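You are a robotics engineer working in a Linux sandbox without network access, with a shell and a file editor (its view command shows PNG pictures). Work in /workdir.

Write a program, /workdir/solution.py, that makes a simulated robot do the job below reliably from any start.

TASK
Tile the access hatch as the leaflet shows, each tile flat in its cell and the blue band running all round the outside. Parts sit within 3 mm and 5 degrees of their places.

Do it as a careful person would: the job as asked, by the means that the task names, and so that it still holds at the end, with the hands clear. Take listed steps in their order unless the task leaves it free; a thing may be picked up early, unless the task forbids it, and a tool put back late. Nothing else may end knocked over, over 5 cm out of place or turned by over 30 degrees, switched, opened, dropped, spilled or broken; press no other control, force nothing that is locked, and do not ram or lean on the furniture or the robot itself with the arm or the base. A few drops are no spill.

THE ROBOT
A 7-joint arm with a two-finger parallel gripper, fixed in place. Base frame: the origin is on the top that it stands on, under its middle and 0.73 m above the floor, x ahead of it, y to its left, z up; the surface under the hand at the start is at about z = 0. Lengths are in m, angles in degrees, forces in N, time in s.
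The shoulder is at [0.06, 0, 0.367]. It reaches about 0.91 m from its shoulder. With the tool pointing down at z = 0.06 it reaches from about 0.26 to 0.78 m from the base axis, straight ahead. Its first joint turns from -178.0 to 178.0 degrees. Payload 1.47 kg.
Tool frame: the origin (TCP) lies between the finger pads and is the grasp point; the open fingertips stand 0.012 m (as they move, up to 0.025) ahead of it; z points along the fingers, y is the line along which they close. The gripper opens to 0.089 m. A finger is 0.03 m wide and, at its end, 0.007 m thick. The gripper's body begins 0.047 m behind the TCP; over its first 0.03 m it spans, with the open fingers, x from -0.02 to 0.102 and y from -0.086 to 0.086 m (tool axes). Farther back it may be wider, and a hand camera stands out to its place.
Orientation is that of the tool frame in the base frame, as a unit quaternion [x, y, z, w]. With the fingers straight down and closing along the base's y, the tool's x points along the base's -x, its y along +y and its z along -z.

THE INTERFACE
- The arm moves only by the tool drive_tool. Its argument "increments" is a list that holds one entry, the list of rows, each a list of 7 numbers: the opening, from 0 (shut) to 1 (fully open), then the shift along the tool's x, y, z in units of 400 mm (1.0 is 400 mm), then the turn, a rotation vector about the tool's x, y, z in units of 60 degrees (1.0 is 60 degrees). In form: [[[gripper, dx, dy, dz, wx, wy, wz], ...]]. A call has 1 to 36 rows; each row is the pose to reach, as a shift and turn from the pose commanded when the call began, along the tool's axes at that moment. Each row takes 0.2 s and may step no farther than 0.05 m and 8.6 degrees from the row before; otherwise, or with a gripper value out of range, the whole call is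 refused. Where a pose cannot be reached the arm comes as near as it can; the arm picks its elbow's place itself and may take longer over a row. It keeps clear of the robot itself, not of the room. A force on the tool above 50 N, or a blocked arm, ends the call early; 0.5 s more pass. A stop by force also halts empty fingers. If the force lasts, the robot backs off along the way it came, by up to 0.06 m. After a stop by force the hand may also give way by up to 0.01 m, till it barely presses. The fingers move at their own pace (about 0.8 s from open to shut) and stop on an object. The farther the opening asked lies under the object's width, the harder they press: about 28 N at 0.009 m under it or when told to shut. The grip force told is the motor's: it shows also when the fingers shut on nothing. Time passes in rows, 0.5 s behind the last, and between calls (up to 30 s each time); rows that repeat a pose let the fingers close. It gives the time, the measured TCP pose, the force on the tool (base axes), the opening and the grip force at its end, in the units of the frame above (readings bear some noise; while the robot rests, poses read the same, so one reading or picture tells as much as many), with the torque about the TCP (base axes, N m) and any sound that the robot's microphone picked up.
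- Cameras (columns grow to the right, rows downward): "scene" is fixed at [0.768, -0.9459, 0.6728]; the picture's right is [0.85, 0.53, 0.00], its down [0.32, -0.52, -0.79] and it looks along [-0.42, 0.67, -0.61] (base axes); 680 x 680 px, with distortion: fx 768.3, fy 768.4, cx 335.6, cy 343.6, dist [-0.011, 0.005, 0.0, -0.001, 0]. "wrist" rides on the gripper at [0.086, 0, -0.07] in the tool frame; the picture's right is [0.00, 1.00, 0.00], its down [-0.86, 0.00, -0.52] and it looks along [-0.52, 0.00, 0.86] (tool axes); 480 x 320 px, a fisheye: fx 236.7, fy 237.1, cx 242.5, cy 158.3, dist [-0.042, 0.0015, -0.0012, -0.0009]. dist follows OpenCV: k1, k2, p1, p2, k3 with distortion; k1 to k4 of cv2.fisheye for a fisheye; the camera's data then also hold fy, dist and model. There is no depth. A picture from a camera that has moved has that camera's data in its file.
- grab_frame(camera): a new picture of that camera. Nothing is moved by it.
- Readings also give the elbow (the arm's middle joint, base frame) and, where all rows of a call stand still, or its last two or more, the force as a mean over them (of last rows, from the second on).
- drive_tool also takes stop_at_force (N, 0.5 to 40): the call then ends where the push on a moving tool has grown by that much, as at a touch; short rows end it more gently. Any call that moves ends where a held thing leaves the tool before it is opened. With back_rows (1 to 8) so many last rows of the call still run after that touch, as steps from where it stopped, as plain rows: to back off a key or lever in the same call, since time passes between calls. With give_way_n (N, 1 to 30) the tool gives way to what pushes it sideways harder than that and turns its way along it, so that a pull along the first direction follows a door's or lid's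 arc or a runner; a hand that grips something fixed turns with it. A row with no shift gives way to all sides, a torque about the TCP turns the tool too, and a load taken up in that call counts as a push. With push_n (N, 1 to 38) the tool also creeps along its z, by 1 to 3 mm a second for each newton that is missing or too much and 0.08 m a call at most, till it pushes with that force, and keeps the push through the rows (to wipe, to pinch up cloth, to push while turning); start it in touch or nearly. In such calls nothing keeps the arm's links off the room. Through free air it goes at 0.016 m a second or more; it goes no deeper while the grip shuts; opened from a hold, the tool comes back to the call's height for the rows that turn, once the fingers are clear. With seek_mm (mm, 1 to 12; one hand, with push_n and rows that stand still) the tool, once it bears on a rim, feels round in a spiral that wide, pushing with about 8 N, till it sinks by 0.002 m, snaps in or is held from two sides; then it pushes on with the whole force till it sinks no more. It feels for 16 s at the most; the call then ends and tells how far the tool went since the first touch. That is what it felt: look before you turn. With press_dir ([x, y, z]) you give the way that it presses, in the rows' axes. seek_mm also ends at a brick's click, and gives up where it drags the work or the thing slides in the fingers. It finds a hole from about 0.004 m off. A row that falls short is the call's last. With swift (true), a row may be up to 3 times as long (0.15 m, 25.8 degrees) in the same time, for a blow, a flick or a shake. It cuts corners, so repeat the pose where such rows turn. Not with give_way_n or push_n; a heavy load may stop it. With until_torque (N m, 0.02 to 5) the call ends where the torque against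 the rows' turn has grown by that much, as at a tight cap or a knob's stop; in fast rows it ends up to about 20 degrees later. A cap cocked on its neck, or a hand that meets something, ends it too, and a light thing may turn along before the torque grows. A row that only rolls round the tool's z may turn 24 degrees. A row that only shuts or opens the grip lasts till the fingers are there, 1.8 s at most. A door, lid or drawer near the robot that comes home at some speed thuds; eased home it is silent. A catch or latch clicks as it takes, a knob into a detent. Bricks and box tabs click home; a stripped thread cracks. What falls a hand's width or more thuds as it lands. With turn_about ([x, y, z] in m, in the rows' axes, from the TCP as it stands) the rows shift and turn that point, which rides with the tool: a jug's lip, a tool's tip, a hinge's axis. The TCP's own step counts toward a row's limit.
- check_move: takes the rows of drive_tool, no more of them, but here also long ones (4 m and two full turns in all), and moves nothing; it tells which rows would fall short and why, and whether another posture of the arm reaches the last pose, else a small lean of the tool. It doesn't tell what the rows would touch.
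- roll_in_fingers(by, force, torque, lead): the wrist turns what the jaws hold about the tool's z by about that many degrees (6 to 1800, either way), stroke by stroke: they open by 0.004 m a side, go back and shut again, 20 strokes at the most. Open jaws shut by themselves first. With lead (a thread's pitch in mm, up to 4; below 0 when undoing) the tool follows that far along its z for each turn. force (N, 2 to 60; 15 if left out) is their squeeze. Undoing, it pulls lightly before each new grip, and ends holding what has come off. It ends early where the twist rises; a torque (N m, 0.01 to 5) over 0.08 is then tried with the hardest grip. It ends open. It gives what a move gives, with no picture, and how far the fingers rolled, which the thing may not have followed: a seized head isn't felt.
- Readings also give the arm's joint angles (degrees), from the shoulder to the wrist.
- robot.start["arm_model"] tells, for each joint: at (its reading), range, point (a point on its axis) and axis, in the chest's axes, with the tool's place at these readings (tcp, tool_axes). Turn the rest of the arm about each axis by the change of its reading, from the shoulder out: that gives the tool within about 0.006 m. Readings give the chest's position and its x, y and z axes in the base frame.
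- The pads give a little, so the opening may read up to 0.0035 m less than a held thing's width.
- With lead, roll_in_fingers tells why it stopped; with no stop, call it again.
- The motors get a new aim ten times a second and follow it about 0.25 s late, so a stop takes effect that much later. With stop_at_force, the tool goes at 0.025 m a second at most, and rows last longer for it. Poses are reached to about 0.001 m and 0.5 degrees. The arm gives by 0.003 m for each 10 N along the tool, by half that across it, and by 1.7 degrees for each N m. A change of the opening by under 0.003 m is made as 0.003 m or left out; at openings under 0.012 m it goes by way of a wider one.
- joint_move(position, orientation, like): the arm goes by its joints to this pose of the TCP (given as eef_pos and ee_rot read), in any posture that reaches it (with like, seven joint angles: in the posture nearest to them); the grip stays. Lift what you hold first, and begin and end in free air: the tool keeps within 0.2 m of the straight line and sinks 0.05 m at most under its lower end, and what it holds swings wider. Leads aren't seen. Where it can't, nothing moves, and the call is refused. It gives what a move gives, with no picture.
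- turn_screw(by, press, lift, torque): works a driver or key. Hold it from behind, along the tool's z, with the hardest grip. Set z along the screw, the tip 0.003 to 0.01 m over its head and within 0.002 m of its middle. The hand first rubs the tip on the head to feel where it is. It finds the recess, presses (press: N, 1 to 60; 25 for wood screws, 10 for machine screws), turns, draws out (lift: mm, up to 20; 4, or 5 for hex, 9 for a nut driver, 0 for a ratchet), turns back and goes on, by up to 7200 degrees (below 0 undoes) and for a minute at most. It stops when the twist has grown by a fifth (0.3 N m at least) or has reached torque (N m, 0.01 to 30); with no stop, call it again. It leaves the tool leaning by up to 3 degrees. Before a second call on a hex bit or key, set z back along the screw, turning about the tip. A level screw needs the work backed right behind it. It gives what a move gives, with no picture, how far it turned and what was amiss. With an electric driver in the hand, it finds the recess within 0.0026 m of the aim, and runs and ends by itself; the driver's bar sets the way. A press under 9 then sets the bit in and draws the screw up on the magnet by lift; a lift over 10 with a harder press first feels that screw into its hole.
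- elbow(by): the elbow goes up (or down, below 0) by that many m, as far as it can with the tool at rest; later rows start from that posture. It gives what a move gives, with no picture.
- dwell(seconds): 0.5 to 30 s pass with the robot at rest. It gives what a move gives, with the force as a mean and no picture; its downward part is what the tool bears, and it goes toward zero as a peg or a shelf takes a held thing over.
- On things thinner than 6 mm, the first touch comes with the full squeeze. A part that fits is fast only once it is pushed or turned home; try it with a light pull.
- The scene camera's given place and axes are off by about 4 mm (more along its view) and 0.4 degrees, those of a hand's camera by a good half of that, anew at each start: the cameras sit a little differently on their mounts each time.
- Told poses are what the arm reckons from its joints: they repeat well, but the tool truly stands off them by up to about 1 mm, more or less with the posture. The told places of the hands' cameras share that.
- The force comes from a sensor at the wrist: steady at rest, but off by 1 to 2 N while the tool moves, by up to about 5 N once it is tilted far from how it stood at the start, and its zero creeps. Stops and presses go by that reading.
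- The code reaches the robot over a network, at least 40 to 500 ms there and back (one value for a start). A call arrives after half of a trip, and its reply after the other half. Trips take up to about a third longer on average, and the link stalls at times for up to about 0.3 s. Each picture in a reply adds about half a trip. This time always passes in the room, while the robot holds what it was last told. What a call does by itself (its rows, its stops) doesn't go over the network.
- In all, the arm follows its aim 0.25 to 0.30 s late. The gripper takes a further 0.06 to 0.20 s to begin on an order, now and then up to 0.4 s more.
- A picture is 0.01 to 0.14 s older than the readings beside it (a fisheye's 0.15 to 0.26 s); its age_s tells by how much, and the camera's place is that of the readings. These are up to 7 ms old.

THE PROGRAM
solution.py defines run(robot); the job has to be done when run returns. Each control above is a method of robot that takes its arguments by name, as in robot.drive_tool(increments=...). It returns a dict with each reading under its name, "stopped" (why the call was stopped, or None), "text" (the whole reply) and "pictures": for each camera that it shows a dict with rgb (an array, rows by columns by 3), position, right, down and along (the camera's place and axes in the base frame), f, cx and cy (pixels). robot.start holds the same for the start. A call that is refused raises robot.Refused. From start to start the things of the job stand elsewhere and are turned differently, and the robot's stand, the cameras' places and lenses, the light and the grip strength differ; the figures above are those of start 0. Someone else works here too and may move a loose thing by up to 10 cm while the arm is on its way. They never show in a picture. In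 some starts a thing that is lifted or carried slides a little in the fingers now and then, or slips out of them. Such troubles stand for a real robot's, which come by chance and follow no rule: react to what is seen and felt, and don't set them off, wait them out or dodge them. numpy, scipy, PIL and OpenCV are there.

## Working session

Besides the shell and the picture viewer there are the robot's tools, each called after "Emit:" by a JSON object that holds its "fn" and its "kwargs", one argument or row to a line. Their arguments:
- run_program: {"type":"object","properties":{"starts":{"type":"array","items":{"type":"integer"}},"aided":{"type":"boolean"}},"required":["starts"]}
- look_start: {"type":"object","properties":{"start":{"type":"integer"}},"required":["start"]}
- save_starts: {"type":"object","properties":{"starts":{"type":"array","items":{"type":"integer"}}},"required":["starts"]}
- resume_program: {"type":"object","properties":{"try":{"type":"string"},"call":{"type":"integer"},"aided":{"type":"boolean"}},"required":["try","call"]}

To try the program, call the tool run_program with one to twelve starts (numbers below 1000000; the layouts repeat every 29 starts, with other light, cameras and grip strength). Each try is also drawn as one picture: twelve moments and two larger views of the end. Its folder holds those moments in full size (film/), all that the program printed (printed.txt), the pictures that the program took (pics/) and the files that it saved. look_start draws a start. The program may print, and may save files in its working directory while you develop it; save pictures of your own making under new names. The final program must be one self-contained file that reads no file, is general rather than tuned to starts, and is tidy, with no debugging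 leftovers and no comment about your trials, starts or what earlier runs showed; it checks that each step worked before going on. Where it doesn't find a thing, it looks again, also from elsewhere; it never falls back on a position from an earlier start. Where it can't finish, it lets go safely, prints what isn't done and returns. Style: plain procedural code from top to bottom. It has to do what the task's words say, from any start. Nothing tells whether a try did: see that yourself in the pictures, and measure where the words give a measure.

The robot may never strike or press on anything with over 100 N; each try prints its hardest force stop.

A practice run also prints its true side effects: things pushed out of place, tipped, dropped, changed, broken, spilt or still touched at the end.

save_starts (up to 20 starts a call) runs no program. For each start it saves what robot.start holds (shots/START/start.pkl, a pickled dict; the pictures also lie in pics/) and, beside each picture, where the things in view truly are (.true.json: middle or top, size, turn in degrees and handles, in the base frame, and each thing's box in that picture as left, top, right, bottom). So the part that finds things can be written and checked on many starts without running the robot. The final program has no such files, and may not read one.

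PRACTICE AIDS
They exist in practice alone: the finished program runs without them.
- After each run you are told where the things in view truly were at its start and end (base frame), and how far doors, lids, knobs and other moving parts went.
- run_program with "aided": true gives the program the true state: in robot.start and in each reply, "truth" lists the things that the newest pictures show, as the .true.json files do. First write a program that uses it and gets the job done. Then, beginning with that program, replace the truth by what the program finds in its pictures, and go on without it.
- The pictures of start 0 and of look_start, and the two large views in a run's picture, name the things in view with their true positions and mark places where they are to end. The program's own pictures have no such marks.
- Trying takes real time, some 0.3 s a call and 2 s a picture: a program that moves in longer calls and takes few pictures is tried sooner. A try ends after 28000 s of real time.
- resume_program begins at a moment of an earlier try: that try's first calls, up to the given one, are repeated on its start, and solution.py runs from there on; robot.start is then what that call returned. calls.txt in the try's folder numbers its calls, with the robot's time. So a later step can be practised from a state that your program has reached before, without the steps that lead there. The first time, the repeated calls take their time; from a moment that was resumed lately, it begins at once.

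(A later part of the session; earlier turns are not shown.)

Emit:
{"fn": "run_program", "kwargs": {
  "starts": [4,7,8,9,10,11,12,13]
}}

```text
start 4: the program ran to its end; ended at 664 s after 350 calls; force stops 0; side effects: none; picture: runs/015_start4/film.png
truly, at the start (base frame, m): corner tile middle [0.354, -0.021, 0.023], turned -135.0 degrees; corner tile middle [0.286, -0.272, 0.023], turned 46.0 degrees; corner tile middle [0.537, -0.446, 0.023], turned -137.0 degrees; corner tile middle [0.597, -0.506, 0.023], turned 47.0 degrees; border tile middle [0.293, -0.081, 0.023], turned -45.0 degrees; border tile middle [0.658, -0.325, 0.023], turned 137.0 degrees; border tile middle [0.293, 0.039, 0.023], turned -132.0 degrees; border tile middle [0.718, -0.386, 0.023], turned 133.0 degrees; border tile middle [0.233, -0.021, 0.023], turned 45.0 degrees; border tile middle [0.346, -0.332, 0.023], turned 134.0 degrees; border tile middle [0.173, -0.081, 0.023], turned -137.0 degrees; border tile middle [0.658, -0.446, 0.023], turned 137.0 degrees; flower tile middle [0.597, -0.386, 0.023], turned -137.0 degrees; flower tile middle [0.233, -0.141, 0.023], turned -135.0 degrees; star tile middle [0.407, -0.393, 0.023], turned 132.0 degrees; tile hatch job board middle [0.414, -0.265, 0.009], turned -45.0 degrees
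truly, at the end (base frame, m): corner tile middle [0.421, -0.102, 0.024], turned -45.0 degrees; corner tile middle [0.342, -0.18, 0.024], turned 45.0 degrees; corner tile middle [0.577, -0.258, 0.024], turned -135.0 degrees; corner tile middle [0.499, -0.337, 0.024], turned 135.0 degrees; border tile middle [0.499, -0.18, 0.024], turned -45.0 degrees; border tile middle [0.381, -0.141, 0.024], turned 45.0 degrees; border tile middle [0.46, -0.141, 0.024], turned -45.0 degrees; border tile middle [0.459, -0.298, 0.024], turned 135.0 degrees; border tile middle [0.421, -0.258, 0.024], turned 135.0 degrees; border tile middle [0.538, -0.219, 0.024], turned -45.0 degrees; border tile middle [0.381, -0.22, 0.024], turned 136.0 degrees; border tile middle [0.538, -0.298, 0.024], turned -135.0 degrees; flower tile middle [0.499, -0.258, 0.024], turned -135.0 degrees; flower tile middle [0.421, -0.18, 0.024], turned -135.0 degrees; star tile middle [0.46, -0.219, 0.024], turned -135.0 degrees; tile hatch job board middle [0.414, -0.265, 0.009], turned -45.0 degrees
Looking round again: a tile slipped out.
All fifteen tiles lie in their cells.

start 7: the program ran to its end; ended at 605 s after 307 calls; force stops 0; side effects: none; picture: runs/015_start7/film.png
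truly, at the start (base frame, m): corner tile middle [0.165, 0.435, 0.023], turned -90.0 degrees; corner tile middle [0.295, 0.21, 0.023], turned 91.0 degrees; corner tile middle [0.595, 0.265, 0.023], turned -92.0 degrees; corner tile middle [0.68, 0.265, 0.023], turned 92.0 degrees; border tile middle [0.165, 0.35, 0.023], turned 0.0 degrees; border tile middle [0.595, 0.435, 0.023], turned -178.0 degrees; border tile middle [0.08, 0.435, 0.023], turned -87.0 degrees; border tile middle [0.68, 0.435, 0.023], turned 178.0 degrees; border tile middle [0.08, 0.35, 0.023], turned 90.0 degrees; border tile middle [0.38, 0.21, 0.023], turned 179.0 degrees; border tile middle [0.08, 0.265, 0.023], turned -92.0 degrees; border tile middle [0.68, 0.35, 0.023], turned -178.0 degrees; flower tile middle [0.595, 0.35, 0.023], turned -92.0 degrees; flower tile middle [0.165, 0.265, 0.023], turned -90.0 degrees; star tile middle [0.465, 0.21, 0.023], turned 178.0 degrees; leaflet middle [0.38, 0.587, 0.133], turned 0.0 degrees
truly, at the end (base frame, m): corner tile middle [0.492, 0.315, 0.024], turned -180.0 degrees; corner tile middle [0.269, 0.426, 0.024], turned 0.0 degrees; corner tile middle [0.49, 0.426, 0.024], turned -90.0 degrees; corner tile middle [0.269, 0.314, 0.024], turned 90.0 degrees; border tile middle [0.379, 0.426, 0.024], turned 0.0 degrees; border tile middle [0.269, 0.37, 0.024], turned 90.0 degrees; border tile middle [0.38, 0.314, 0.024], turned 180.0 degrees; border tile middle [0.435, 0.315, 0.024], turned -180.0 degrees; border tile middle [0.324, 0.426, 0.024], turned 0.0 degrees; border tile middle [0.435, 0.426, 0.024], turned 1.0 degrees; border tile middle [0.492, 0.37, 0.024], turned -90.0 degrees; border tile middle [0.324, 0.315, 0.024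], turned 180.0 degrees; flower tile middle [0.436, 0.37, 0.024], turned -90.0 degrees; flower tile middle [0.325, 0.37, 0.024], turned 180.0 degrees; star tile middle [0.381, 0.371, 0.024], turned -90.0 degrees; tile hatch job board middle [0.38, 0.305, 0.009], turned 0.0 degrees
All fifteen tiles lie in their cells.

start 8: the program ran to its end; ended at 991 s after 539 calls; force stops 0; side effects: none; picture: runs/015_start8/film.png
truly, at the start (base frame, m): corner tile middle [0.354, -0.021, 0.023], turned -135.0 degrees; corner tile middle [0.286, -0.272, 0.023], turned 46.0 degrees; corner tile middle [0.537, -0.446, 0.023], turned -137.0 degrees; corner tile middle [0.597, -0.506, 0.023], turned 47.0 degrees; border tile middle [0.293, -0.081, 0.023], turned -45.0 degrees; border tile middle [0.658, -0.325, 0.023], turned 137.0 degrees; border tile middle [0.293, 0.039, 0.023], turned -132.0 degrees; border tile middle [0.718, -0.386, 0.023], turned 133.0 degrees; border tile middle [0.233, -0.021, 0.023], turned 45.0 degrees; border tile middle [0.346, -0.332, 0.023], turned 134.0 degrees; border tile middle [0.173, -0.081, 0.023], turned -137.0 degrees; border tile middle [0.658, -0.446, 0.023], turned 137.0 degrees; flower tile middle [0.597, -0.386, 0.023], turned -137.0 degrees; flower tile middle [0.233, -0.141, 0.023], turned -135.0 degrees; star tile middle [0.407, -0.393, 0.023], turned 132.0 degrees; hatch panel middle [0.46, -0.219, 0.019], turned -45.0 degrees
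truly, at the end (base frame, m): corner tile middle [0.421, -0.102, 0.024], turned -45.0 degrees; corner tile middle [0.343, -0.18, 0.024], turned 45.0 degrees; corner tile middle [0.578, -0.259, 0.024], turned -134.0 degrees; corner tile middle [0.499, -0.337, 0.024], turned 135.0 degrees; border tile middle [0.499, -0.18, 0.024], turned -44.0 degrees; border tile middle [0.381, -0.14, 0.024], turned 45.0 degrees; border tile middle [0.538, -0.219, 0.024], turned -45.0 degrees; border tile middle [0.381, -0.22, 0.024], turned 135.0 degrees; border tile middle [0.42, -0.258, 0.024], turned 135.0 degrees; border tile middle [0.46, -0.141, 0.024], turned -45.0 degrees; border tile middle [0.459, -0.299, 0.024], turned 135.0 degrees; border tile middle [0.538, -0.298, 0.024], turned -135.0 degrees; flower tile middle [0.5, -0.259, 0.024], turned -135.0 degrees; flower tile middle [0.421, -0.18, 0.024], turned -135.0 degrees; star tile middle [0.46, -0.219, 0.024], turned -135.0 degrees; hatch panel middle [0.46, -0.219, 0.019], turned -45.0 degrees
Looking round again: a tile slipped out.
Looking round again: a tile slipped out.
Looking round again: a tile slipped out.
Looking round again: a tile slipped out.
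Looking round again: a tile slipped out.
Looking round again: a tile slipped out.
Looking round again: something is in the fingers' way.
Looking round again: a tile slipped out.
Looking round again: no tile for the next step can be taken.
All fifteen tiles lie in their cells.

start 9: the program ran to its end; ended at 582 s after 341 calls; force stops 0; side effects: none; picture: runs/015_start9/film.png
truly, at the start (base frame, m): corner tile middle [0.354, -0.092, 0.023], turned -135.0 degrees; corner tile middle [0.286, -0.343, 0.023], turned 46.0 degrees; corner tile middle [0.537, -0.516, 0.023], turned -137.0 degrees; corner tile middle [0.597, -0.576, 0.023], turned 47.0 degrees; border tile middle [0.293, -0.152, 0.023], turned -45.0 degrees; border tile middle [0.658, -0.396, 0.023], turned 137.0 degrees; border tile middle [0.293, -0.032, 0.023], turned -132.0 degrees; border tile middle [0.718, -0.456, 0.023], turned 133.0 degrees; border tile middle [0.233, -0.092, 0.023], turned 45.0 degrees; border tile middle [0.346, -0.403, 0.023], turned 134.0 degrees; border tile middle [0.173, -0.152, 0.023], turned -137.0 degrees; border tile middle [0.657, -0.516, 0.023], turned 137.0 degrees; flower tile middle [0.597, -0.456, 0.023], turned -137.0 degrees; flower tile middle [0.233, -0.212, 0.023], turned -135.0 degrees; star tile middle [0.406, -0.463, 0.023], turned 132.0 degrees; leaflet middle [0.613, -0.137, 0.133], turned -45.0 degrees
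truly, at the end (base frame, m): corner tile middle [0.422, -0.172, 0.024], turned -45.0 degrees; corner tile middle [0.578, -0.329, 0.024], turned -135.0 degrees; corner tile middle [0.342, -0.25, 0.024], turned 45.0 degrees; corner tile middle [0.499, -0.408, 0.024], turned 134.0 degrees; border tile middle [0.499, -0.25, 0.024], turned -45.0 degrees; border tile middle [0.382, -0.211, 0.024], turned 45.0 degrees; border tile middle [0.461, -0.211, 0.024], turned -45.0 degrees; border tile middle [0.46, -0.368, 0.024], turned 135.0 degrees; border tile middle [0.539, -0.369, 0.024], turned -135.0 degrees; border tile middle [0.538, -0.29, 0.024], turned -45.0 degrees; border tile middle [0.42, -0.33, 0.024], turned 135.0 degrees; border tile middle [0.381, -0.29, 0.024], turned 135.0 degrees; flower tile middle [0.5, -0.329, 0.024], turned -135.0 degrees; flower tile middle [0.421, -0.251, 0.024], turned -135.0 degrees; star tile middle [0.46, -0.29, 0.024], turned -135.0 degrees; tile hatch job board middle [0.414, -0.336, 0.009], turned -45.0 degrees
All fifteen tiles lie in their cells.

start 10: the program ran to its end; ended at 617 s after 334 calls; force stops 0; side effects: none; picture: runs/015_start10/film.png
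truly, at the start (base frame, m): corner tile middle [0.389, 0.014, 0.023], turned -135.0 degrees; corner tile middle [0.322, -0.237, 0.023], turned 46.0 degrees; corner tile middle [0.573, -0.41, 0.023], turned -137.0 degrees; corner tile middle [0.633, -0.47, 0.023], turned 47.0 degrees; border tile middle [0.329, -0.046, 0.023], turned -45.0 degrees; border tile middle [0.693, -0.29, 0.023], turned 137.0 degrees; border tile middle [0.329, 0.074, 0.023], turned -132.0 degrees; border tile middle [0.753, -0.35, 0.023], turned 133.0 degrees; border tile middle [0.269, 0.014, 0.023], turned 45.0 degrees; border tile middle [0.382, -0.297, 0.023], turned 134.0 degrees; border tile middle [0.209, -0.046, 0.023], turned -137.0 degrees; border tile middle [0.693, -0.41, 0.023], turned 137.0 degrees; flower tile middle [0.633, -0.35, 0.023], turned -137.0 degrees; flower tile middle [0.269, -0.106, 0.023], turned -135.0 degrees; star tile middle [0.442, -0.357, 0.023], turned 132.0 degrees; tile hatch job board middle [0.449, -0.23, 0.009], turned -45.0 degrees
truly, at the end (base frame, m): corner tile middle [0.377, -0.145, 0.024], turned 45.0 degrees; corner tile middle [0.456, -0.066, 0.024], turned -45.0 degrees; corner tile middle [0.613, -0.223, 0.024], turned -135.0 degrees; corner tile middle [0.535, -0.302, 0.024], turned 135.0 degrees; border tile middle [0.535, -0.144, 0.024], turned -45.0 degrees; border tile middle [0.573, -0.263, 0.024], turned -135.0 degrees; border tile middle [0.573, -0.184, 0.024], turned -45.0 degrees; border tile middle [0.494, -0.262, 0.024], turned 135.0 degrees; border tile middle [0.417, -0.105, 0.024], turned 45.0 degrees; border tile middle [0.496, -0.106, 0.024], turned -45.0 degrees; border tile middle [0.416, -0.184, 0.024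], turned 135.0 degrees; border tile middle [0.455, -0.223, 0.024], turned 135.0 degrees; flower tile middle [0.534, -0.223, 0.024], turned -135.0 degrees; flower tile middle [0.456, -0.145, 0.024], turned -135.0 degrees; star tile middle [0.495, -0.184, 0.024], turned -135.0 degrees; tile hatch job board middle [0.449, -0.23, 0.009], turned -45.0 degrees
All fifteen tiles lie in their cells.

start 11: the program ran to its end; ended at 694 s after 371 calls; force stops 0; side effects: none; picture: runs/015_start11/film.png
truly, at the start (base frame, m): corner tile middle [0.165, 0.435, 0.023], turned -90.0 degrees; corner tile middle [0.295, 0.21, 0.023], turned 91.0 degrees; corner tile middle [0.595, 0.265, 0.023], turned -92.0 degrees; corner tile middle [0.68, 0.265, 0.023], turned 92.0 degrees; border tile middle [0.165, 0.35, 0.023], turned 0.0 degrees; border tile middle [0.595, 0.435, 0.023], turned -178.0 degrees; border tile middle [0.08, 0.435, 0.023], turned -87.0 degrees; border tile middle [0.68, 0.435, 0.023], turned 178.0 degrees; border tile middle [0.08, 0.35, 0.023], turned 90.0 degrees; border tile middle [0.38, 0.21, 0.023], turned 179.0 degrees; border tile middle [0.08, 0.265, 0.023], turned -92.0 degrees; border tile middle [0.68, 0.35, 0.023], turned -178.0 degrees; flower tile middle [0.595, 0.35, 0.023], turned -92.0 degrees; flower tile middle [0.165, 0.265, 0.023], turned -90.0 degrees; star tile middle [0.465, 0.21, 0.023], turned 178.0 degrees; leaflet middle [0.38, 0.587, 0.133], turned 0.0 degrees
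truly, at the end (base frame, m): corner tile middle [0.491, 0.315, 0.024], turned 180.0 degrees; corner tile middle [0.269, 0.426, 0.024], turned 0.0 degrees; corner tile middle [0.491, 0.426, 0.024], turned -90.0 degrees; corner tile middle [0.269, 0.314, 0.024], turned 90.0 degrees; border tile middle [0.38, 0.426, 0.024], turned 0.0 degrees; border tile middle [0.269, 0.37, 0.024], turned 90.0 degrees; border tile middle [0.38, 0.315, 0.024], turned 180.0 degrees; border tile middle [0.435, 0.315, 0.024], turned -180.0 degrees; border tile middle [0.324, 0.426, 0.024], turned 0.0 degrees; border tile middle [0.435, 0.426, 0.024], turned 0.0 degrees; border tile middle [0.491, 0.37, 0.024], turned -90.0 degrees; border tile middle [0.324, 0.315, 0.024], turned -179.0 degrees; flower tile middle [0.436, 0.37, 0.024], turned -90.0 degrees; flower tile middle [0.325, 0.37, 0.024], turned -90.0 degrees; star tile middle [0.38, 0.371, 0.024], turned -90.0 degrees; tile hatch job board middle [0.38, 0.305, 0.009], turned 0.0 degrees
Looking round again: a tile slipped out.
Looking round again: a tile slipped out.
All fifteen tiles lie in their cells.

start 12: the program ran to its end; ended at 655 s after 369 calls; force stops 0; side effects: none; picture: runs/015_start12/film.png
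truly, at the start (base frame, m): corner tile middle [0.354, -0.021, 0.023], turned -135.0 degrees; corner tile middle [0.286, -0.272, 0.023], turned 46.0 degrees; corner tile middle [0.537, -0.446, 0.023], turned -137.0 degrees; corner tile middle [0.597, -0.506, 0.023], turned 47.0 degrees; border tile middle [0.293, -0.081, 0.023], turned -45.0 degrees; border tile middle [0.658, -0.325, 0.023], turned 137.0 degrees; border tile middle [0.293, 0.039, 0.023], turned -132.0 degrees; border tile middle [0.718, -0.386, 0.023], turned 133.0 degrees; border tile middle [0.233, -0.021, 0.023], turned 45.0 degrees; border tile middle [0.346, -0.332, 0.023], turned 134.0 degrees; border tile middle [0.173, -0.081, 0.023], turned -137.0 degrees; border tile middle [0.658, -0.446, 0.023], turned 137.0 degrees; flower tile middle [0.597, -0.386, 0.023], turned -137.0 degrees; flower tile middle [0.233, -0.141, 0.023], turned -135.0 degrees; star tile middle [0.407, -0.393, 0.023], turned 132.0 degrees; leaflet middle [0.613, -0.066, 0.133], turned -45.0 degrees
truly, at the end (base frame, m): corner tile middle [0.421, -0.101, 0.024], turned -45.0 degrees; corner tile middle [0.342, -0.18, 0.024], turned 45.0 degrees; corner tile middle [0.577, -0.258, 0.024], turned -135.0 degrees; corner tile middle [0.499, -0.336, 0.024], turned 135.0 degrees; border tile middle [0.499, -0.18, 0.024], turned -45.0 degrees; border tile middle [0.381, -0.14, 0.024], turned 45.0 degrees; border tile middle [0.46, -0.14, 0.024], turned -46.0 degrees; border tile middle [0.459, -0.298, 0.024], turned 135.0 degrees; border tile middle [0.421, -0.258, 0.024], turned 135.0 degrees; border tile middle [0.538, -0.219, 0.024], turned -45.0 degrees; border tile middle [0.381, -0.219, 0.024], turned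 135.0 degrees; border tile middle [0.538, -0.298, 0.024], turned -135.0 degrees; flower tile middle [0.499, -0.258, 0.024], turned -135.0 degrees; flower tile middle [0.421, -0.18, 0.024], turned -135.0 degrees; star tile middle [0.46, -0.219, 0.024], turned -135.0 degrees; tile hatch job board middle [0.414, -0.265, 0.009], turned -45.0 degrees
Looking round again: a tile slipped out.
Looking round again: a tile slipped out.
All fifteen tiles lie in their cells.

start 13: the program ran to its end; ended at 640 s after 333 calls; force stops 0; side effects: none; picture: runs/015_start13/film.png
truly, at the start (base frame, m): corner tile middle [0.354, -0.092, 0.023], turned -135.0 degrees; corner tile middle [0.286, -0.343, 0.023], turned 46.0 degrees; corner tile middle [0.537, -0.516, 0.023], turned -137.0 degrees; corner tile middle [0.598, -0.576, 0.023], turned 47.0 degrees; border tile middle [0.293, -0.152, 0.023], turned -45.0 degrees; border tile middle [0.658, -0.396, 0.023], turned 137.0 degrees; border tile middle [0.293, -0.032, 0.023], turned -132.0 degrees; border tile middle [0.718, -0.456, 0.023], turned 133.0 degrees; border tile middle [0.233, -0.092, 0.023], turned 45.0 degrees; border tile middle [0.346, -0.403, 0.023], turned 134.0 degrees; border tile middle [0.173, -0.152, 0.023], turned -137.0 degrees; border tile middle [0.658, -0.516, 0.023], turned 137.0 degrees; flower tile middle [0.598, -0.456, 0.023], turned -137.0 degrees; flower tile middle [0.233, -0.212, 0.023], turned -135.0 degrees; star tile middle [0.407, -0.463, 0.023], turned 132.0 degrees; leaflet middle [0.613, -0.137, 0.133], turned -45.0 degrees
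truly, at the end (base frame, m): corner tile middle [0.421, -0.172, 0.024], turned -45.0 degrees; corner tile middle [0.578, -0.33, 0.024], turned -135.0 degrees; corner tile middle [0.342, -0.25, 0.024], turned 45.0 degrees; corner tile middle [0.499, -0.407, 0.024], turned 135.0 degrees; border tile middle [0.499, -0.25, 0.024], turned -44.0 degrees; border tile middle [0.381, -0.212, 0.024], turned 45.0 degrees; border tile middle [0.46, -0.211, 0.024], turned -45.0 degrees; border tile middle [0.459, -0.369, 0.024], turned 135.0 degrees; border tile middle [0.539, -0.369, 0.024], turned -135.0 degrees; border tile middle [0.538, -0.29, 0.024], turned -44.0 degrees; border tile middle [0.42, -0.329, 0.024], turned 135.0 degrees; border tile middle [0.381, -0.29, 0.024], turned 135.0 degrees; flower tile middle [0.499, -0.33, 0.024], turned -135.0 degrees; flower tile middle [0.421, -0.251, 0.024], turned -135.0 degrees; star tile middle [0.459, -0.29, 0.024], turned -135.0 degrees; tile hatch job board middle [0.414, -0.336, 0.009], turned -45.0 degrees
All fifteen tiles lie in their cells.
```

```bash
cd /workdir; python dev/summ.py 015 | grep -v "follow FAILED\|STOPPED stopped in row .*held" | cut -c1-190; grep -c ELBOW runs/015*/log.txt
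```

```text
== 015_start10 [ 334  616.8] cpu total 23.203554071 | lays 15 parks 3 line_ups 15 squares 0 surveys 2 noroute 1
   off rms [0.35 0.24] mean [-0.06  0.01] max [0.81 0.45] | depth [3.9, 4.0, 4.1, 4.3] | [' [ 0.88  1.15 -1.38 -1.87 -2.16  0.32] (494.8 -184.7 29.1 | -45.0 t0.0']
== 015_start11 [ 371  693.6] cpu total 36.802868376 | lays 15 parks 3 line_ups 15 squares 0 surveys 4 noroute 0
   off rms [0.29 0.3 ] mean [-0.13  0.18] max [0.58 0.76] | depth [3.8, 3.9, 4.4, 4.5] | [' [-0.56 -1.49  3.11  3.65  1.6  -2.17] (380.2 370.2 29.1 | -0.1 t0.0']
   [ 226  415.6] lay RAISED Mishap('a tile slipped out')
   [ 324  594.3] lay RAISED Mishap('a tile slipped out')
== 015_start12 [ 369  655.2] cpu total 35.712912761 | lays 15 parks 3 line_ups 15 squares 0 surveys 4 noroute 1
   off rms [0.28 0.28] mean [0.11 0.07] max [0.44 0.52] | depth [2.7, 3.4, 3.9, 4.0] | [' [ 0.21 -1.38 -1.01 -0.42 -0.87 -0.8 ] (462.2 -220.0 29.9 | -45.0 t0.0']
   [ 171  310.1] lay RAISED Mishap('a tile slipped out')
   [ 319  563.1] take RAISED Mishap('a tile slipped out')
   [ 330  588.6] take False border turn 180 lean 20 slide 10 str 0.605 depth 9.0 w 62.1 F 0.2 q [-31.6, 64.4, 4.3, 65.1, -16.6, 33.4, 28.9] 
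== 015_start13 [ 333  640.0] cpu total 22.672132832 | lays 15 parks 3 line_ups 15 squares 0 surveys 2 noroute 1
   off rms [0.43 0.24] mean [-0.03  0.  ] max [0.62 0.6 ] | depth [3.4, 3.5, 3.6, 3.8] | [' [-1.39  2.11  0.66  3.02  2.75 -6.47] (459.1 -291.2 28.6 | -45.2 t0.0']
== 015_start4 [ 350  664.4] cpu total 27.852030687 | lays 15 parks 3 line_ups 15 squares 0 surveys 3 noroute 1
   off rms [0.22 0.3 ] mean [0.02 0.15] max [0.51 0.86] | depth [3.5, 3.6, 3.7, 3.8] | [' [-1.9  -0.52  0.25 -0.24 -2.67  2.27] (459.0 -219.3 29.1 | -44.8 t0.0']
   [  69  146.6] lay RAISED Mishap('a tile slipped out')
== 015_start7 [ 307  604.5] cpu total 21.67568706 | lays 15 parks 1 line_ups 15 squares 0 surveys 2 noroute 0
   off rms [0.42 0.23] mean [0.28 0.  ] max [0.92 0.42] | depth [1.3, 3.2, 3.6, 4.1] | [' [ 0.85  0.4  -1.09 -2.1  -2.27  2.62] (380.1 370.9 29.1 | 0.3 t0.0']
== 015_start8 [ 539  991.2] cpu total 83.297518531 | lays 14 parks 4 line_ups 14 squares 1 surveys 11 noroute 11
   off rms [0.29 0.4 ] mean [0.16 0.13] max [0.83 0.77] | depth [3.0, 3.6, 3.6, 4.0] | [' [ 2.63  1.38 -0.86 -1.92 -1.15  2.79] (459.5 -217.8 29.1 | -44.9 t0.0']
   [  46  112.3] lay RAISED Mishap('a tile slipped out')
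   [ 127  250.4] take RAISED Mishap('a tile slipped out')
   [ 141  284.9] take False border turn -90 lean 0 slide 0 str 0.169 depth 9.0 w 62.1 F 0.0 q [143.3, -1.2, -135.9, 174.3, -5.0, 5.2, -124.8] 
   [ 225  440.2] lay RAISED Mishap('a tile slipped out')
   [ 240  470.6] take RAISED Mishap('a tile slipped out')
   [ 291  565.8] take RAISED Mishap('a tile slipped out')
   [ 302  592.7] take False flower turn 90 lean 0 slide 0 str 0.581 depth 9.0 w 62.1 F 0.1 q [112.8, -69.8, -127.9, 72.6, -56.1, 62.5, -53.3] 
   [ 364  691.0] lay RAISED Mishap('a tile slipped out')
   [ 375  714.8] take False corner turn -90 lean 0 slide 10 str 0.611 depth 9.0 w 62.1 F 0.0 q [115.2, -71.3, -136.3, 60.1, -46.6, 64.5, 3.8] 
   [ 415  780.3] take RAISED Mishap("something is in the fingers' way")
   [ 428  808.7] take False border turn 90 lean -20 slide 10 str 0.175 depth 9.0 w 62.1 F 0.0 q [106.9, 2.0, -144.5, 172.9, 8.2, 29.2, 0.6] 
   [ 452  848.7] lay RAISED Mishap('a tile slipped out')
   [ 472  886.4] square_up 1 (-55.1 -55.5 0.0 | -179.6 t0.0)
== 015_start9 [ 341  582.3] cpu total 23.87619705 | lays 15 parks 3 line_ups 15 squares 0 surveys 2 noroute 1
   off rms [0.4 0.4] mean [0.2  0.25] max [0.69 0.83] | depth [2.5, 3.2, 3.2, 3.5] | [' [ 1.64 -0.54 -2.49 -0.29 -4.12 -0.62] (460.3 -292.1 31.2 | -45.2 t0.0']
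   [ 218  384.2] take False corner turn -90 lean 30 slide 0 str 0.602 depth 8.5 w 61.9 F 0.0 q [-50.3, 67.1, 3.9, 66.7, -3.2, 16.4, -3.2] 
   [ 302  517.0] take False border turn 180 lean 30 slide 0 str 0.618 depth 8.5 w 61.9 F 0.1 q [-38.7, 71.5, 7.5, 57.3, -29.1, 24.5, 32.7] 
runs/015_start10/log.txt:0
runs/015_start11/log.txt:0
runs/015_start12/log.txt:0
runs/015_start13/log.txt:0
runs/015_start4/log.txt:0
runs/015_start7/log.txt:0
runs/015_start8/log.txt:11
runs/015_start9/log.txt:1
```

```bash
cd /workdir; ls; ls dev; wc -l dev/p*.py; cat dev/p1_head.py dev/p2_vision.py
```

```text
dev
pics
runs
shots
solution.py
start0
base0.py
base1.py
build.sh
cal1.py
devlog.py
e1.py
e2.py
e3.py
e4.py
e5.py
ed.py
geo0.py
inj1.py
kin0.py
mc.py
mkstate.py
mount3.npy
o1.txt
o2.txt
old1
p1_head.py
p2_vision.py
p3_arm.py
p4_kit.py
p5_job.py
prof1.py
rect0.py
sol.py
stat0.pkl
stat20.pkl
summ.py
t_det.py
t_stat.py
v1.py
vis.py
  127 dev/p1_head.py
  316 dev/p2_vision.py
  173 dev/p3_arm.py
  277 dev/p4_kit.py
  262 dev/p5_job.py
   28 dev/prof1.py
 1183 total
"""Tile the access hatch row by row, as its leaflet shows.

The hand camera finds the hatch and the tiles by fitting their edges.  Each tile is pinched by
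the top of its sides, measured against the hatch while it hangs over its cell, lowered between
the ribs and then looked at again.  Poses are 4 x 4 matrices in the base frame.  A tile's origin
is the middle of its face; the hatch's is the middle of the finished face, with y to the leaflet.
"""
from itertools import product
from types import SimpleNamespace

import cv2
import numpy as np
from scipy.optimize import least_squares
from scipy.spatial.transform import Rotation

MM = 0.001

# The kit.  Depths are under the finished face of the hatch.
TILE, THICK, PITCH = 52 * MM, 10 * MM, 55.2 * MM
RIM_X, RIM_Y, RIM_WIDTH = 140.2 * MM, 85.0 * MM, 3.2 * MM
RIM_DEPTH, RIB_DEPTH, REST_DEPTH, BOARD_DEPTH, FACE_HEIGHT = 4 * MM, 6 * MM, 11 * MM, 17 * MM, 29 * MM
BOARD_X, BOARD_Y, LUG, REST = 0.36, 0.245, 12 * MM, 36 * MM
ON_REST, ON_BOARD = THICK - REST_DEPTH, THICK - BOARD_DEPTH
LEAFLET_FOOT, LEAFLET_SLOPE, LEAFLET_HALF = 0.125, 0.56, 0.21

# The leaflet's steps: (column, row, kind, turn).  Unturned, the blue band runs along a border
# tile's +y side and along a corner tile's +y and -x sides.  In each row every other tile goes
# first, while there is room for the fingers beside it.
PATTERN = [
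    (-2, 1, "corner", 0), (2, 1, "corner", -90), (0, 1, "border", 0),
    (-1, 1, "border", 0), (1, 1, "border", 0),
    (-2, 0, "border", 90), (2, 0, "border", -90), (0, 0, "star", 0),
    (-1, 0, "flower", 0), (1, 0, "flower", 0),
    (-2, -1, "corner", 90), (2, -1, "corner", 180), (0, -1, "border", 180),
    (-1, -1, "border", 180), (1, -1, "border", 180),
]
ALIKE_TURNS = {"border": [0], "corner": [0], "star": [0, 90, 180, 270], "flower": [0, 90, 180, 270]}
KINDS = [kind for _, _, kind, _ in PATTERN]

# The robot.
SHOULDER = np.array([0.06, 0.0, 0.367])
WRIST_BACK, WRIST_ASIDE = 0.247, 0.076
STRETCH_LIMITS, STRETCH_EASY = (0.135, 0.641), (0.165, 0.612)
FULL_OPENING, FINGER_WIDTH, FINGER_THICK = 88.9 * MM, 30 * MM, 7 * MM
MAX_TWIST = 150
DOWN = np.diag([1.0, -1.0, -1.0, 1.0])

# How it works: openings, how far down a tile's sides the fingertips reach, and heights.
GAPE, RELEASE, SQUEEZE = 62 * MM, 58 * MM, 40 * MM
DEEP, SHALLOW, BAREST = 9 * MM, 4.2 * MM, 2.8 * MM
DROP, MAX_DROP = 2 * MM, 4.3 * MM
LEANS, SLIDES = (0, 10, -10, 20, -20, 30, 38), (0, 10 * MM, -10 * MM, 18 * MM, -18 * MM)
TOUCH = 3.5
HIGH, CARRY_GAP = 0.38, 16 * MM

# Where the hand stands to look, as (x, y, z, yaw) in the hatch's frame.
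SURVEY_STANDS = [(x, y, 0.18, yaw) for x, y, yaw in [
    (0, 0, 90), (0, -0.09, -90), (0.17, 0, 90), (-0.17, 0, 90), (0.17, -0.09, -90), (-0.17, -0.09, -90),
    (0.22, -0.03, 0), (0.03, -0.03, 0), (-0.14, -0.03, 0), (-0.05, -0.03, 180), (0, -0.19, -90)]]
CLOSE_STANDS = [(0, 0, 0.1, 90), (0.06, -0.05, 0.1, 0), (0, -0.09, 0.1, -90), (-0.06, -0.05, 0.1, 180)]


class Stuck(Exception):
    """The job cannot go on."""


class Mishap(Exception):
    """Things are not as they were thought to be: the hand has to look round again."""


# ---------------------------------------------------------------- poses

def pose(x=0.0, y=0.0, z=0.0, yaw=0.0, pitch=0.0):
    result = np.eye(4)
    result[:3, :3] = Rotation.from_euler("ZY", [yaw, pitch], degrees=True).as_matrix()
    result[:3, 3] = x, y, z
    return result


def nudged(frame, step):
    """The frame shifted by step[:3] and turned about its origin by the rotation vector step[3:]."""
    result = frame.copy()
    result[:3, :3] = cv2.Rodrigues(np.array(step[3:], float))[0] @ frame[:3, :3]
    result[:3, 3] += step[:3]
    return result


def raised(frame, height):
    return pose(z=height) @ frame


def levelled(frame, height):
    return pose(*frame[:2, 3], height, heading(frame))


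def relative(frame, other):
    return np.linalg.inv(frame) @ other


def carry(frame, points):
    return points @ frame[:3, :3].T + frame[:3, 3]


def heading(frame):
    return np.degrees(np.arctan2(frame[1, 0], frame[0, 0]))


def tilt(frame):
    return np.degrees(np.arccos(min(1.0, abs(frame[2, 2]))))


def wrapped(angle, period=360):
    return (angle + period / 2) % period - period / 2


def apart(frame, other):
    return np.linalg.norm(frame[:2, 3] - other[:2, 3])


def turn_between(frame, other):
    return Rotation.from_matrix(frame[:3, :3].T @ other[:3, :3]).as_rotvec(degrees=True)


def lattice(xs, ys, zs):
    return np.stack(np.meshgrid(xs, ys, zs), -1).reshape(-1, 3).astype(float)


# ---------------------------------------------------------------- what the things look like

WHITE, BLUE, YELLOW = (240, 235, 215), (45, 75, 155), (245, 190, 45)
GREEN, RED = (50, 135, 65), (230, 85, 35)


def box(right, top, left=-30.0):
    return np.array([[left, -30.0], [right, -30.0], [right, top], [left, top]])


def star(points, outer, inner, x=0.0, y=0.0):
    angles = np.arange(2 * points) * np.pi / points
    radii = np.tile([outer, inner], points)
    return np.c_[x + radii * np.cos(angles), y + radii * np.sin(angles)]


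def disc(x, y, radius):
    return star(16, radius, radius, x, y)


# Each glaze as coloured outlines in mm, painted one over the other.
GLAZES = {
    "border": [(BLUE, box(30, 30)), (YELLOW, box(30, 7.22)), (WHITE, box(30, 2.16)),
               (GREEN, np.array([[-14.86, -25.1], [14.86, -25.1], [0, -5.17]]))]
    + [(WHITE, disc(x, 16.07, 3.7)) for x in (-16.67, 0, 16.67)],
    "corner": [(BLUE, box(30, 30)), (YELLOW, box(30, 7.22, -7.22)), (WHITE, box(30, 2.16, -2.16)),
               (RED, disc(25.1, -25.1, 17.1))]
    + [(WHITE, disc(x, 16.07, 3.7)) for x in (-16.07, 0, 16.63)]
    + [(WHITE, disc(-16.07, y, 3.7)) for y in (-16.63, 0)],
    "star": [(GREEN, box(30, 30)), (WHITE, star(8, 22.58, 15.3)), (RED, disc(0, 0, 7.5))],
    "flower": [(YELLOW, box(30, 30)), (BLUE, star(4, 23.19, 8.55)), (WHITE, disc(0, 0, 5.77))],
}


def outline_points(corners, step):
    """Points along a closed outline, and its outward normals there."""
    points, normals = [], []
    for a, b in zip(corners, np.roll(corners, -1, 0)):
        length = np.linalg.norm(b - a)
        count = max(1, int(length / step))
        points += [a + (b - a) * (k + 0.5) / count for k in range(count)]
        normals += [np.array([b[1] - a[1], a[0] - b[0]]) / length] * count
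    return np.array(points), np.array(normals)


def tile_model(glaze):
    """A tile's edges with the change of colour across each, and a small picture of its face."""
    face = np.zeros((600, 600, 3), np.uint8)
    for colour, corners in glaze:
        cv2.fillPoly(face, [np.round(corners * 160 + 4792).astype(np.int32)], colour, shift=4)
    face = face.astype(np.float32)
    points, normals = map(np.vstack, zip(*(outline_points(c, 1.2) for _, c in glaze[1:])))

    def colour_at(offset):
        column, row = np.clip((points + offset * normals + 30) * 10, 0, 599).astype(int).T
        return face[row, column]

    change = colour_at(0.3) - colour_at(-0.3)
    keep = (np.abs(points).max(1) < 23) & change.any(1)
    keep &= (colour_at(0.3) == colour_at(2)).all(1) & (colour_at(-0.3) == colour_at(-2)).all(1)
    return SimpleNamespace(
        points=np.pad(points[keep] * MM, ((0, 0), (0, 1))),
        normals=np.pad(normals[keep], ((0, 0), (0, 1))),
        change=change[keep] / np.linalg.norm(change[keep], axis=1, keepdims=True),
        width=np.zeros(keep.sum()),
        face=cv2.resize(face[60:540, 60:540], (24, 24), interpolation=cv2.INTER_AREA))


def rim_model():
    """The middle line of the hatch's bright rim."""
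    corners = np.array([[-1, -1], [1, -1], [1, 1], [-1, 1]]) * [RIM_X, RIM_Y]
    points, normals = outline_points(corners, 2 * MM)
    keep = (np.abs(points) < [RIM_X - 6 * MM, RIM_Y - 6 * MM]).any(1)
    return SimpleNamespace(
        points=np.c_[points[keep], np.full(keep.sum(), -RIM_DEPTH)],
        normals=np.pad(normals[keep], ((0, 0), (0, 1))),
        change=np.full((keep.sum(), 3), 3 ** -0.5), width=np.full(keep.sum(), RIM_WIDTH))


MODELS = {kind: tile_model(glaze) for kind, glaze in GLAZES.items()}
RIM = rim_model()
TILE_BODY = lattice(np.linspace(-0.5, 0.5, 5) * TILE, np.linspace(-0.5, 0.5, 5) * TILE, [-THICK, 0])


# ---------------------------------------------------------------- pictures

def make_view(picture, mount=np.zeros(6)):
    view = SimpleNamespace(**picture)
    view.image = np.asarray(view.rgb, np.float32)
    view.clear = np.full(view.image.shape[:2], 255, np.uint8)
    if view.model == "fisheye":
        rows, columns = np.indices(view.clear.shape)
        view.clear[np.hypot(columns - view.cx, rows - view.cy) > 0.96 * view.f] = 0
    set_mount(view, mount)
    return view


def set_mount(view, mount):
    """Place the camera as told, corrected by a shift and a turn in its own axes."""
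    left, _, right = np.linalg.svd([view.right, view.down, view.along])
    told = left @ right
    view.origin = view.position + mount[:3] @ told
    view.axes = cv2.Rodrigues(np.array(mount[3:]))[0] @ told


def project(view, points):
    x, y, z = np.moveaxis((points - view.origin) @ view.axes.T, -1, 0)
    k = view.dist
    if view.model == "fisheye":
        radius = np.hypot(x, y) + 1e-12
        angle = np.minimum(np.arctan2(radius, z), 1.5)
        scale = angle * np.polyval([k[3], k[2], k[1], k[0], 1], angle ** 2) / radius
        x, y = x * scale, y * scale
    else:
        x, y = (np.clip(c / np.maximum(z, 1e-6), -1, 1) for c in (x, y))
        square = x * x + y * y
        scale = np.polyval([k[4], k[1], k[0], 1], square)
        x, y = (x * scale + 2 * k[2] * x * y + k[3] * (square + 2 * x * x),
                y * scale + 2 * k[3] * x * y + k[2] * (square + 2 * y * y))
    return np.stack([view.f * x + view.cx, view.fy * y + view.cy], -1)


def sample(image, pixels, method=cv2.INTER_CUBIC):
    pixels = np.atleast_3d(pixels) if pixels.ndim == 3 else pixels[None]
    return cv2.remap(image, pixels.astype(np.float32), None, method)


def hide(view, clear, body):
    """Strike from the mask what a convex body covers in the picture."""
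    hull = cv2.convexHull(np.round(project(view, body)).astype(np.int32))
    cv2.fillConvexPoly(clear, hull, 0)
    cv2.polylines(clear, [hull], True, 0, 3)


def hide_hand(view, tool, opening):
    view.clear[int(view.cy + 0.54 * view.f):] = 0
    tip, half = tip_reach(opening), opening / 2
    across = [-FINGER_WIDTH / 2, FINGER_WIDTH / 2]
    end = lattice(across, [half, half + FINGER_THICK], [tip])
    middle = lattice(across, [half, half + 0.014], [tip - 0.04])
    knuckle = lattice([-0.018, 0.018], [half, 0.075], [-0.06])
    for side in ([1, 1, 1], [1, -1, 1]):
        hide(view, view.clear, carry(tool, np.vstack([end, middle]) * side))
        hide(view, view.clear, carry(tool, np.vstack([middle, knuckle]) * side))


def top_view(view, frame, half_x, half_y, step=2 * MM):
    """The frame's xy plane as from straight above (rows along y), and where it is in sight."""
    xs, ys = (np.arange(-half + step / 2, half, step) for half in (half_x, half_y))
    pixels = project(view, carry(frame, lattice(xs, ys, [0]))).reshape(len(ys), len(xs), 2)
    return sample(view.image, pixels, cv2.INTER_LINEAR), sample(view.clear, pixels, cv2.INTER_NEAREST) > 0


def turned_view(image, frame, yaw):
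    """A square top view turned about its middle, and the pose for each of its pixels."""
    middle = (len(image) - 1) / 2
    matrix = cv2.getRotationMatrix2D((middle, middle), float(yaw), 1.0)

    def pose_at(column, row):
        return frame @ pose(yaw=yaw) @ pose((column - middle) * 2 * MM, (row - middle) * 2 * MM)

    return cv2.warpAffine(image, matrix, image.shape[1::-1]), pose_at


# ---------------------------------------------------------------- fitting edges

def find_edges(view, model, frame, reach):
    """Search the picture across each of the model's edges, up to `reach` from where it should be."""
    points, normals = carry(frame, model.points), model.normals @ frame[:3, :3].T
    pixels = project(view, points)
    along = project(view, points + 1e-4 * np.cross(frame[:3, 2], normals)) - pixels
    across = along[:, ::-1] * [1, -1] / (np.linalg.norm(along, axis=1, keepdims=True) + 1e-12)
    scale = np.sum((project(view, points + 1e-4 * normals) - pixels) * across, 1) / 1e-4
    across, scale = across * np.sign(scale)[:, None], np.abs(scale)
    span = np.clip(reach * scale, 1.5, 30)[:, None]
    count = int(2 * span.max()) + 5
    steps = np.arange(-count, count + 1) * 0.5

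    def slope(shift):
        places = pixels[:, None] + (steps + shift)[..., None] * across[:, None]
        profile = np.einsum("ijk,ik->ij", sample(view.image, places), model.change)
        return cv2.filter2D(profile, -1, np.array([[-0.2, -0.4, -0.4, 0, 0.4, 0.4, 0.2]]))

    half = np.where(model.width > 0, np.maximum(model.width * scale / 2, 1.0), 0)[:, None]
    response = slope(-half)
    if half.any():
        ridge = np.sqrt(np.maximum(response, 0) * np.maximum(-slope(half), 0))
        response = np.where(half > 0, ridge, response)
    liking = np.where(np.abs(steps) <= span, response * (1 - 0.3 * (steps / span) ** 2), -np.inf)
    peak = liking.argmax(1)
    before, best, after = (response[np.arange(len(peak)), peak + k] for k in (-1, 0, 1))
    between = np.clip((before - after) / (2 * np.minimum(before - 2 * best + after, -1e-6)), -1, 1)
    in_sight = sample(view.clear, pixels, cv2.INTER_NEAREST)[0] > 0
    found = in_sight & (best > 10) & (1.05 * best >= np.maximum(before, after))
    return SimpleNamespace(
        view=view, points=model.points[found], across=across[found], in_sight=in_sight,
        pixels=(pixels + (steps[peak] + 0.5 * between)[:, None] * across)[found],
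        weight=np.minimum(best[found] / 40, 1.0), rise=(np.sign(model.change.sum(1)) * (model.width == 0))[found])


def misfit(edges, frame):
    return np.sum((project(edges.view, carry(frame, edges.points)) - edges.pixels) * edges.across, 1)


def spread(shift, height, turn, lean):
    """How far a guessed pose may be off, given in mm and degrees, and how many pixels bright parts may swell."""
    return np.r_[np.array([shift, shift, height]) * MM, np.radians([lean, lean, turn]), 0.3]


def fit(view, model, guess, doubt):
    """The pose near the guess at which the model's edges match the picture, and how well they do."""
    def errors(values):
        return misfit(edges, nudged(guess, values[:6])) + values[6] * edges.rise

    step = np.zeros(7)
    reach = max(1.5 * doubt[0], 2 * MM)
    for share in (1.0, 0.7, 0.4, 0.2, 0.1):
        edges = find_edges(view, model, nudged(guess, step[:6]), max(share * reach, MM))
        if len(edges.points) < 15:
            return SimpleNamespace(frame=guess, edges=edges, match=0.0, seen=0.0)
        for _ in range(3):
            error = errors(step)
            slopes = np.stack([errors(step + d) - error for d in np.eye(7) * 1e-5], 1) / 1e-5
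            weight = 2 * edges.weight / (1 + (error / max(0.3, 1.5 * np.median(np.abs(error)))) ** 2)
            normal = slopes.T @ (slopes * weight[:, None]) + np.diag(doubt ** -2.0)
            step = step - np.linalg.solve(normal, slopes.T @ (weight * error) + step / doubt ** 2)
    match = np.sum(np.abs(errors(step)) < 0.7) / edges.in_sight.sum()
    return SimpleNamespace(frame=nudged(guess, step[:6]), edges=edges, match=match, seen=edges.in_sight.mean())


def likeness(view, kind, frame):
    """The correlation between a tile's glaze and what the picture shows at its place."""
    shown, in_sight = top_view(view, frame, 24 * MM, 24 * MM)
    if in_sight.mean() < 0.4:
        return 0.0
    a, b = (face[in_sight] - face[in_sight].mean(0) for face in (shown, MODELS[kind].face))
    return np.sum(a * b) / (np.linalg.norm(a) * np.linalg.norm(b) + 1e-6)


def green_corners(view, frame):
    places = np.array([-23, -21, 21, 23]) * MM
    red, green, blue = sample(view.image, project(view, carry(frame, lattice(places, places, [0]))))[0].T
    return np.mean(np.maximum(green - np.maximum(red, blue), 0))


def fit_tile(view, kind, guess, doubt):
    """The fit of a tile near the guess, or None where the picture doesn't bear it out."""
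    found = fit(view, MODELS[kind], guess, doubt)
    # The star's rays look the same after an eighth of a turn; only the tile's corners tell.
    if kind == "star" and green_corners(view, found.frame @ pose(yaw=45)) > green_corners(view, found.frame) + 4:
        found.frame = found.frame @ pose(yaw=45)
    found.kind, found.likeness = kind, likeness(view, kind, found.frame)
    found.distance = np.linalg.norm(found.frame[:3, 3] - view.origin)
    return found if found.seen > 0.55 and found.match > 0.6 and found.likeness > 0.6 else None


# ---------------------------------------------------------------- searching

def search_hatch(view, middle, half):
    """Likely poses of the hatch, best first: a thin bright line along all four sides of its rim."""
    image, in_sight = top_view(view, raised(middle, -RIM_DEPTH), half, half)
    grey = np.log(image.mean(2) + 10)
    grey[~in_sight] = grey.max()
    size_x, size_y = round(RIM_X / 2 / MM), round(RIM_Y / 2 / MM)
    candidates = []
    for yaw in np.arange(0, 180, 1.5):
        turned, pose_at = turned_view(grey, middle, yaw)
        sides = []
        for axis, offset, run in ((0, size_y, (2 * size_x - 9, 1)), (1, size_x, (1, 2 * size_y - 9))):
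            flank = np.maximum(np.roll(turned, 3, axis), np.roll(turned, -3, axis))
            line = np.clip((turned - flank) / 0.15, 0, 1)
            line = cv2.blur(cv2.dilate(line, np.ones((3, 3))), run)
            sides += [np.roll(line, offset, axis), np.roll(line, -offset, axis)]
        _, score, _, where = cv2.minMaxLoc(sum(sides) / 4)
        candidates.append((score, pose_at(*where)))
    frames = []
    for score, frame in sorted(candidates, key=lambda c: -c[0]):
        alike = sum(apart(frame, f) < 0.03 and abs(wrapped(heading(frame) - heading(f), 180)) < 10 for f in frames)
        if score > 0.3 and alike < 2:
            frames.append(frame)
    return frames[:8]


def spot_hatch(view, middle, half):
    """The pose of the hatch, but for a half turn, or None if the picture doesn't show it."""
    fits = [fit(view, RIM, guess, spread(4, 3, 2, 0.3)) for guess in search_hatch(view, middle, half)]
    fits = [found for found in fits if found.match > 0.8 and found.seen > 0.6]
    return levelled(max(fits, key=lambda found: found.match * found.seen).frame, FACE_HEIGHT) if fits else None


def search_tiles(view, middle, half):
    """All tiles that the picture shows within `half` of the middle."""
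    image, in_sight = top_view(view, middle, half, half)
    image[~in_sight] = np.median(image[in_sight], 0) if in_sight.any() else 0
    candidates = []
    for yaw in range(0, 90, 10):
        turned, pose_at = turned_view(image, middle, yaw)
        varied = cv2.blur(np.abs(turned - cv2.blur(turned, (9, 9))).sum(2), (24, 24))[12:-11, 12:-11] > 20
        for kind, model in MODELS.items():
            for quarter in range(4 // len(ALIKE_TURNS[kind])):
                face = np.ascontiguousarray(np.rot90(model.face, -quarter))
                score = cv2.matchTemplate(turned, face, cv2.TM_CCOEFF_NORMED) * varied
                peaks = (score > 0.55) & (score == cv2.dilate(score, np.ones((15, 15))))
                candidates += [(score[row, column], kind, pose_at(column + 11.5, row + 11.5) @ pose(yaw=90 * quarter))
                               for row, column in np.argwhere(peaks)]
    tiles, tried = [], []
    for _, kind, guess in sorted(candidates, key=lambda c: -c[0]):
        if any(apart(guess, t.frame) < 0.036 for t in tiles) or sum(apart(guess, g) < 0.02 for g in tried) > 2:
            continue
        tried.append(guess)
        found = fit_tile(view, kind, guess, spread(4, 6, 5, 5))
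        if found and min(found.likeness, found.match) > 0.76 and abs(found.frame[2, 3] - middle[2, 3]) < 0.025:
            tiles.append(found)
    return tiles
```

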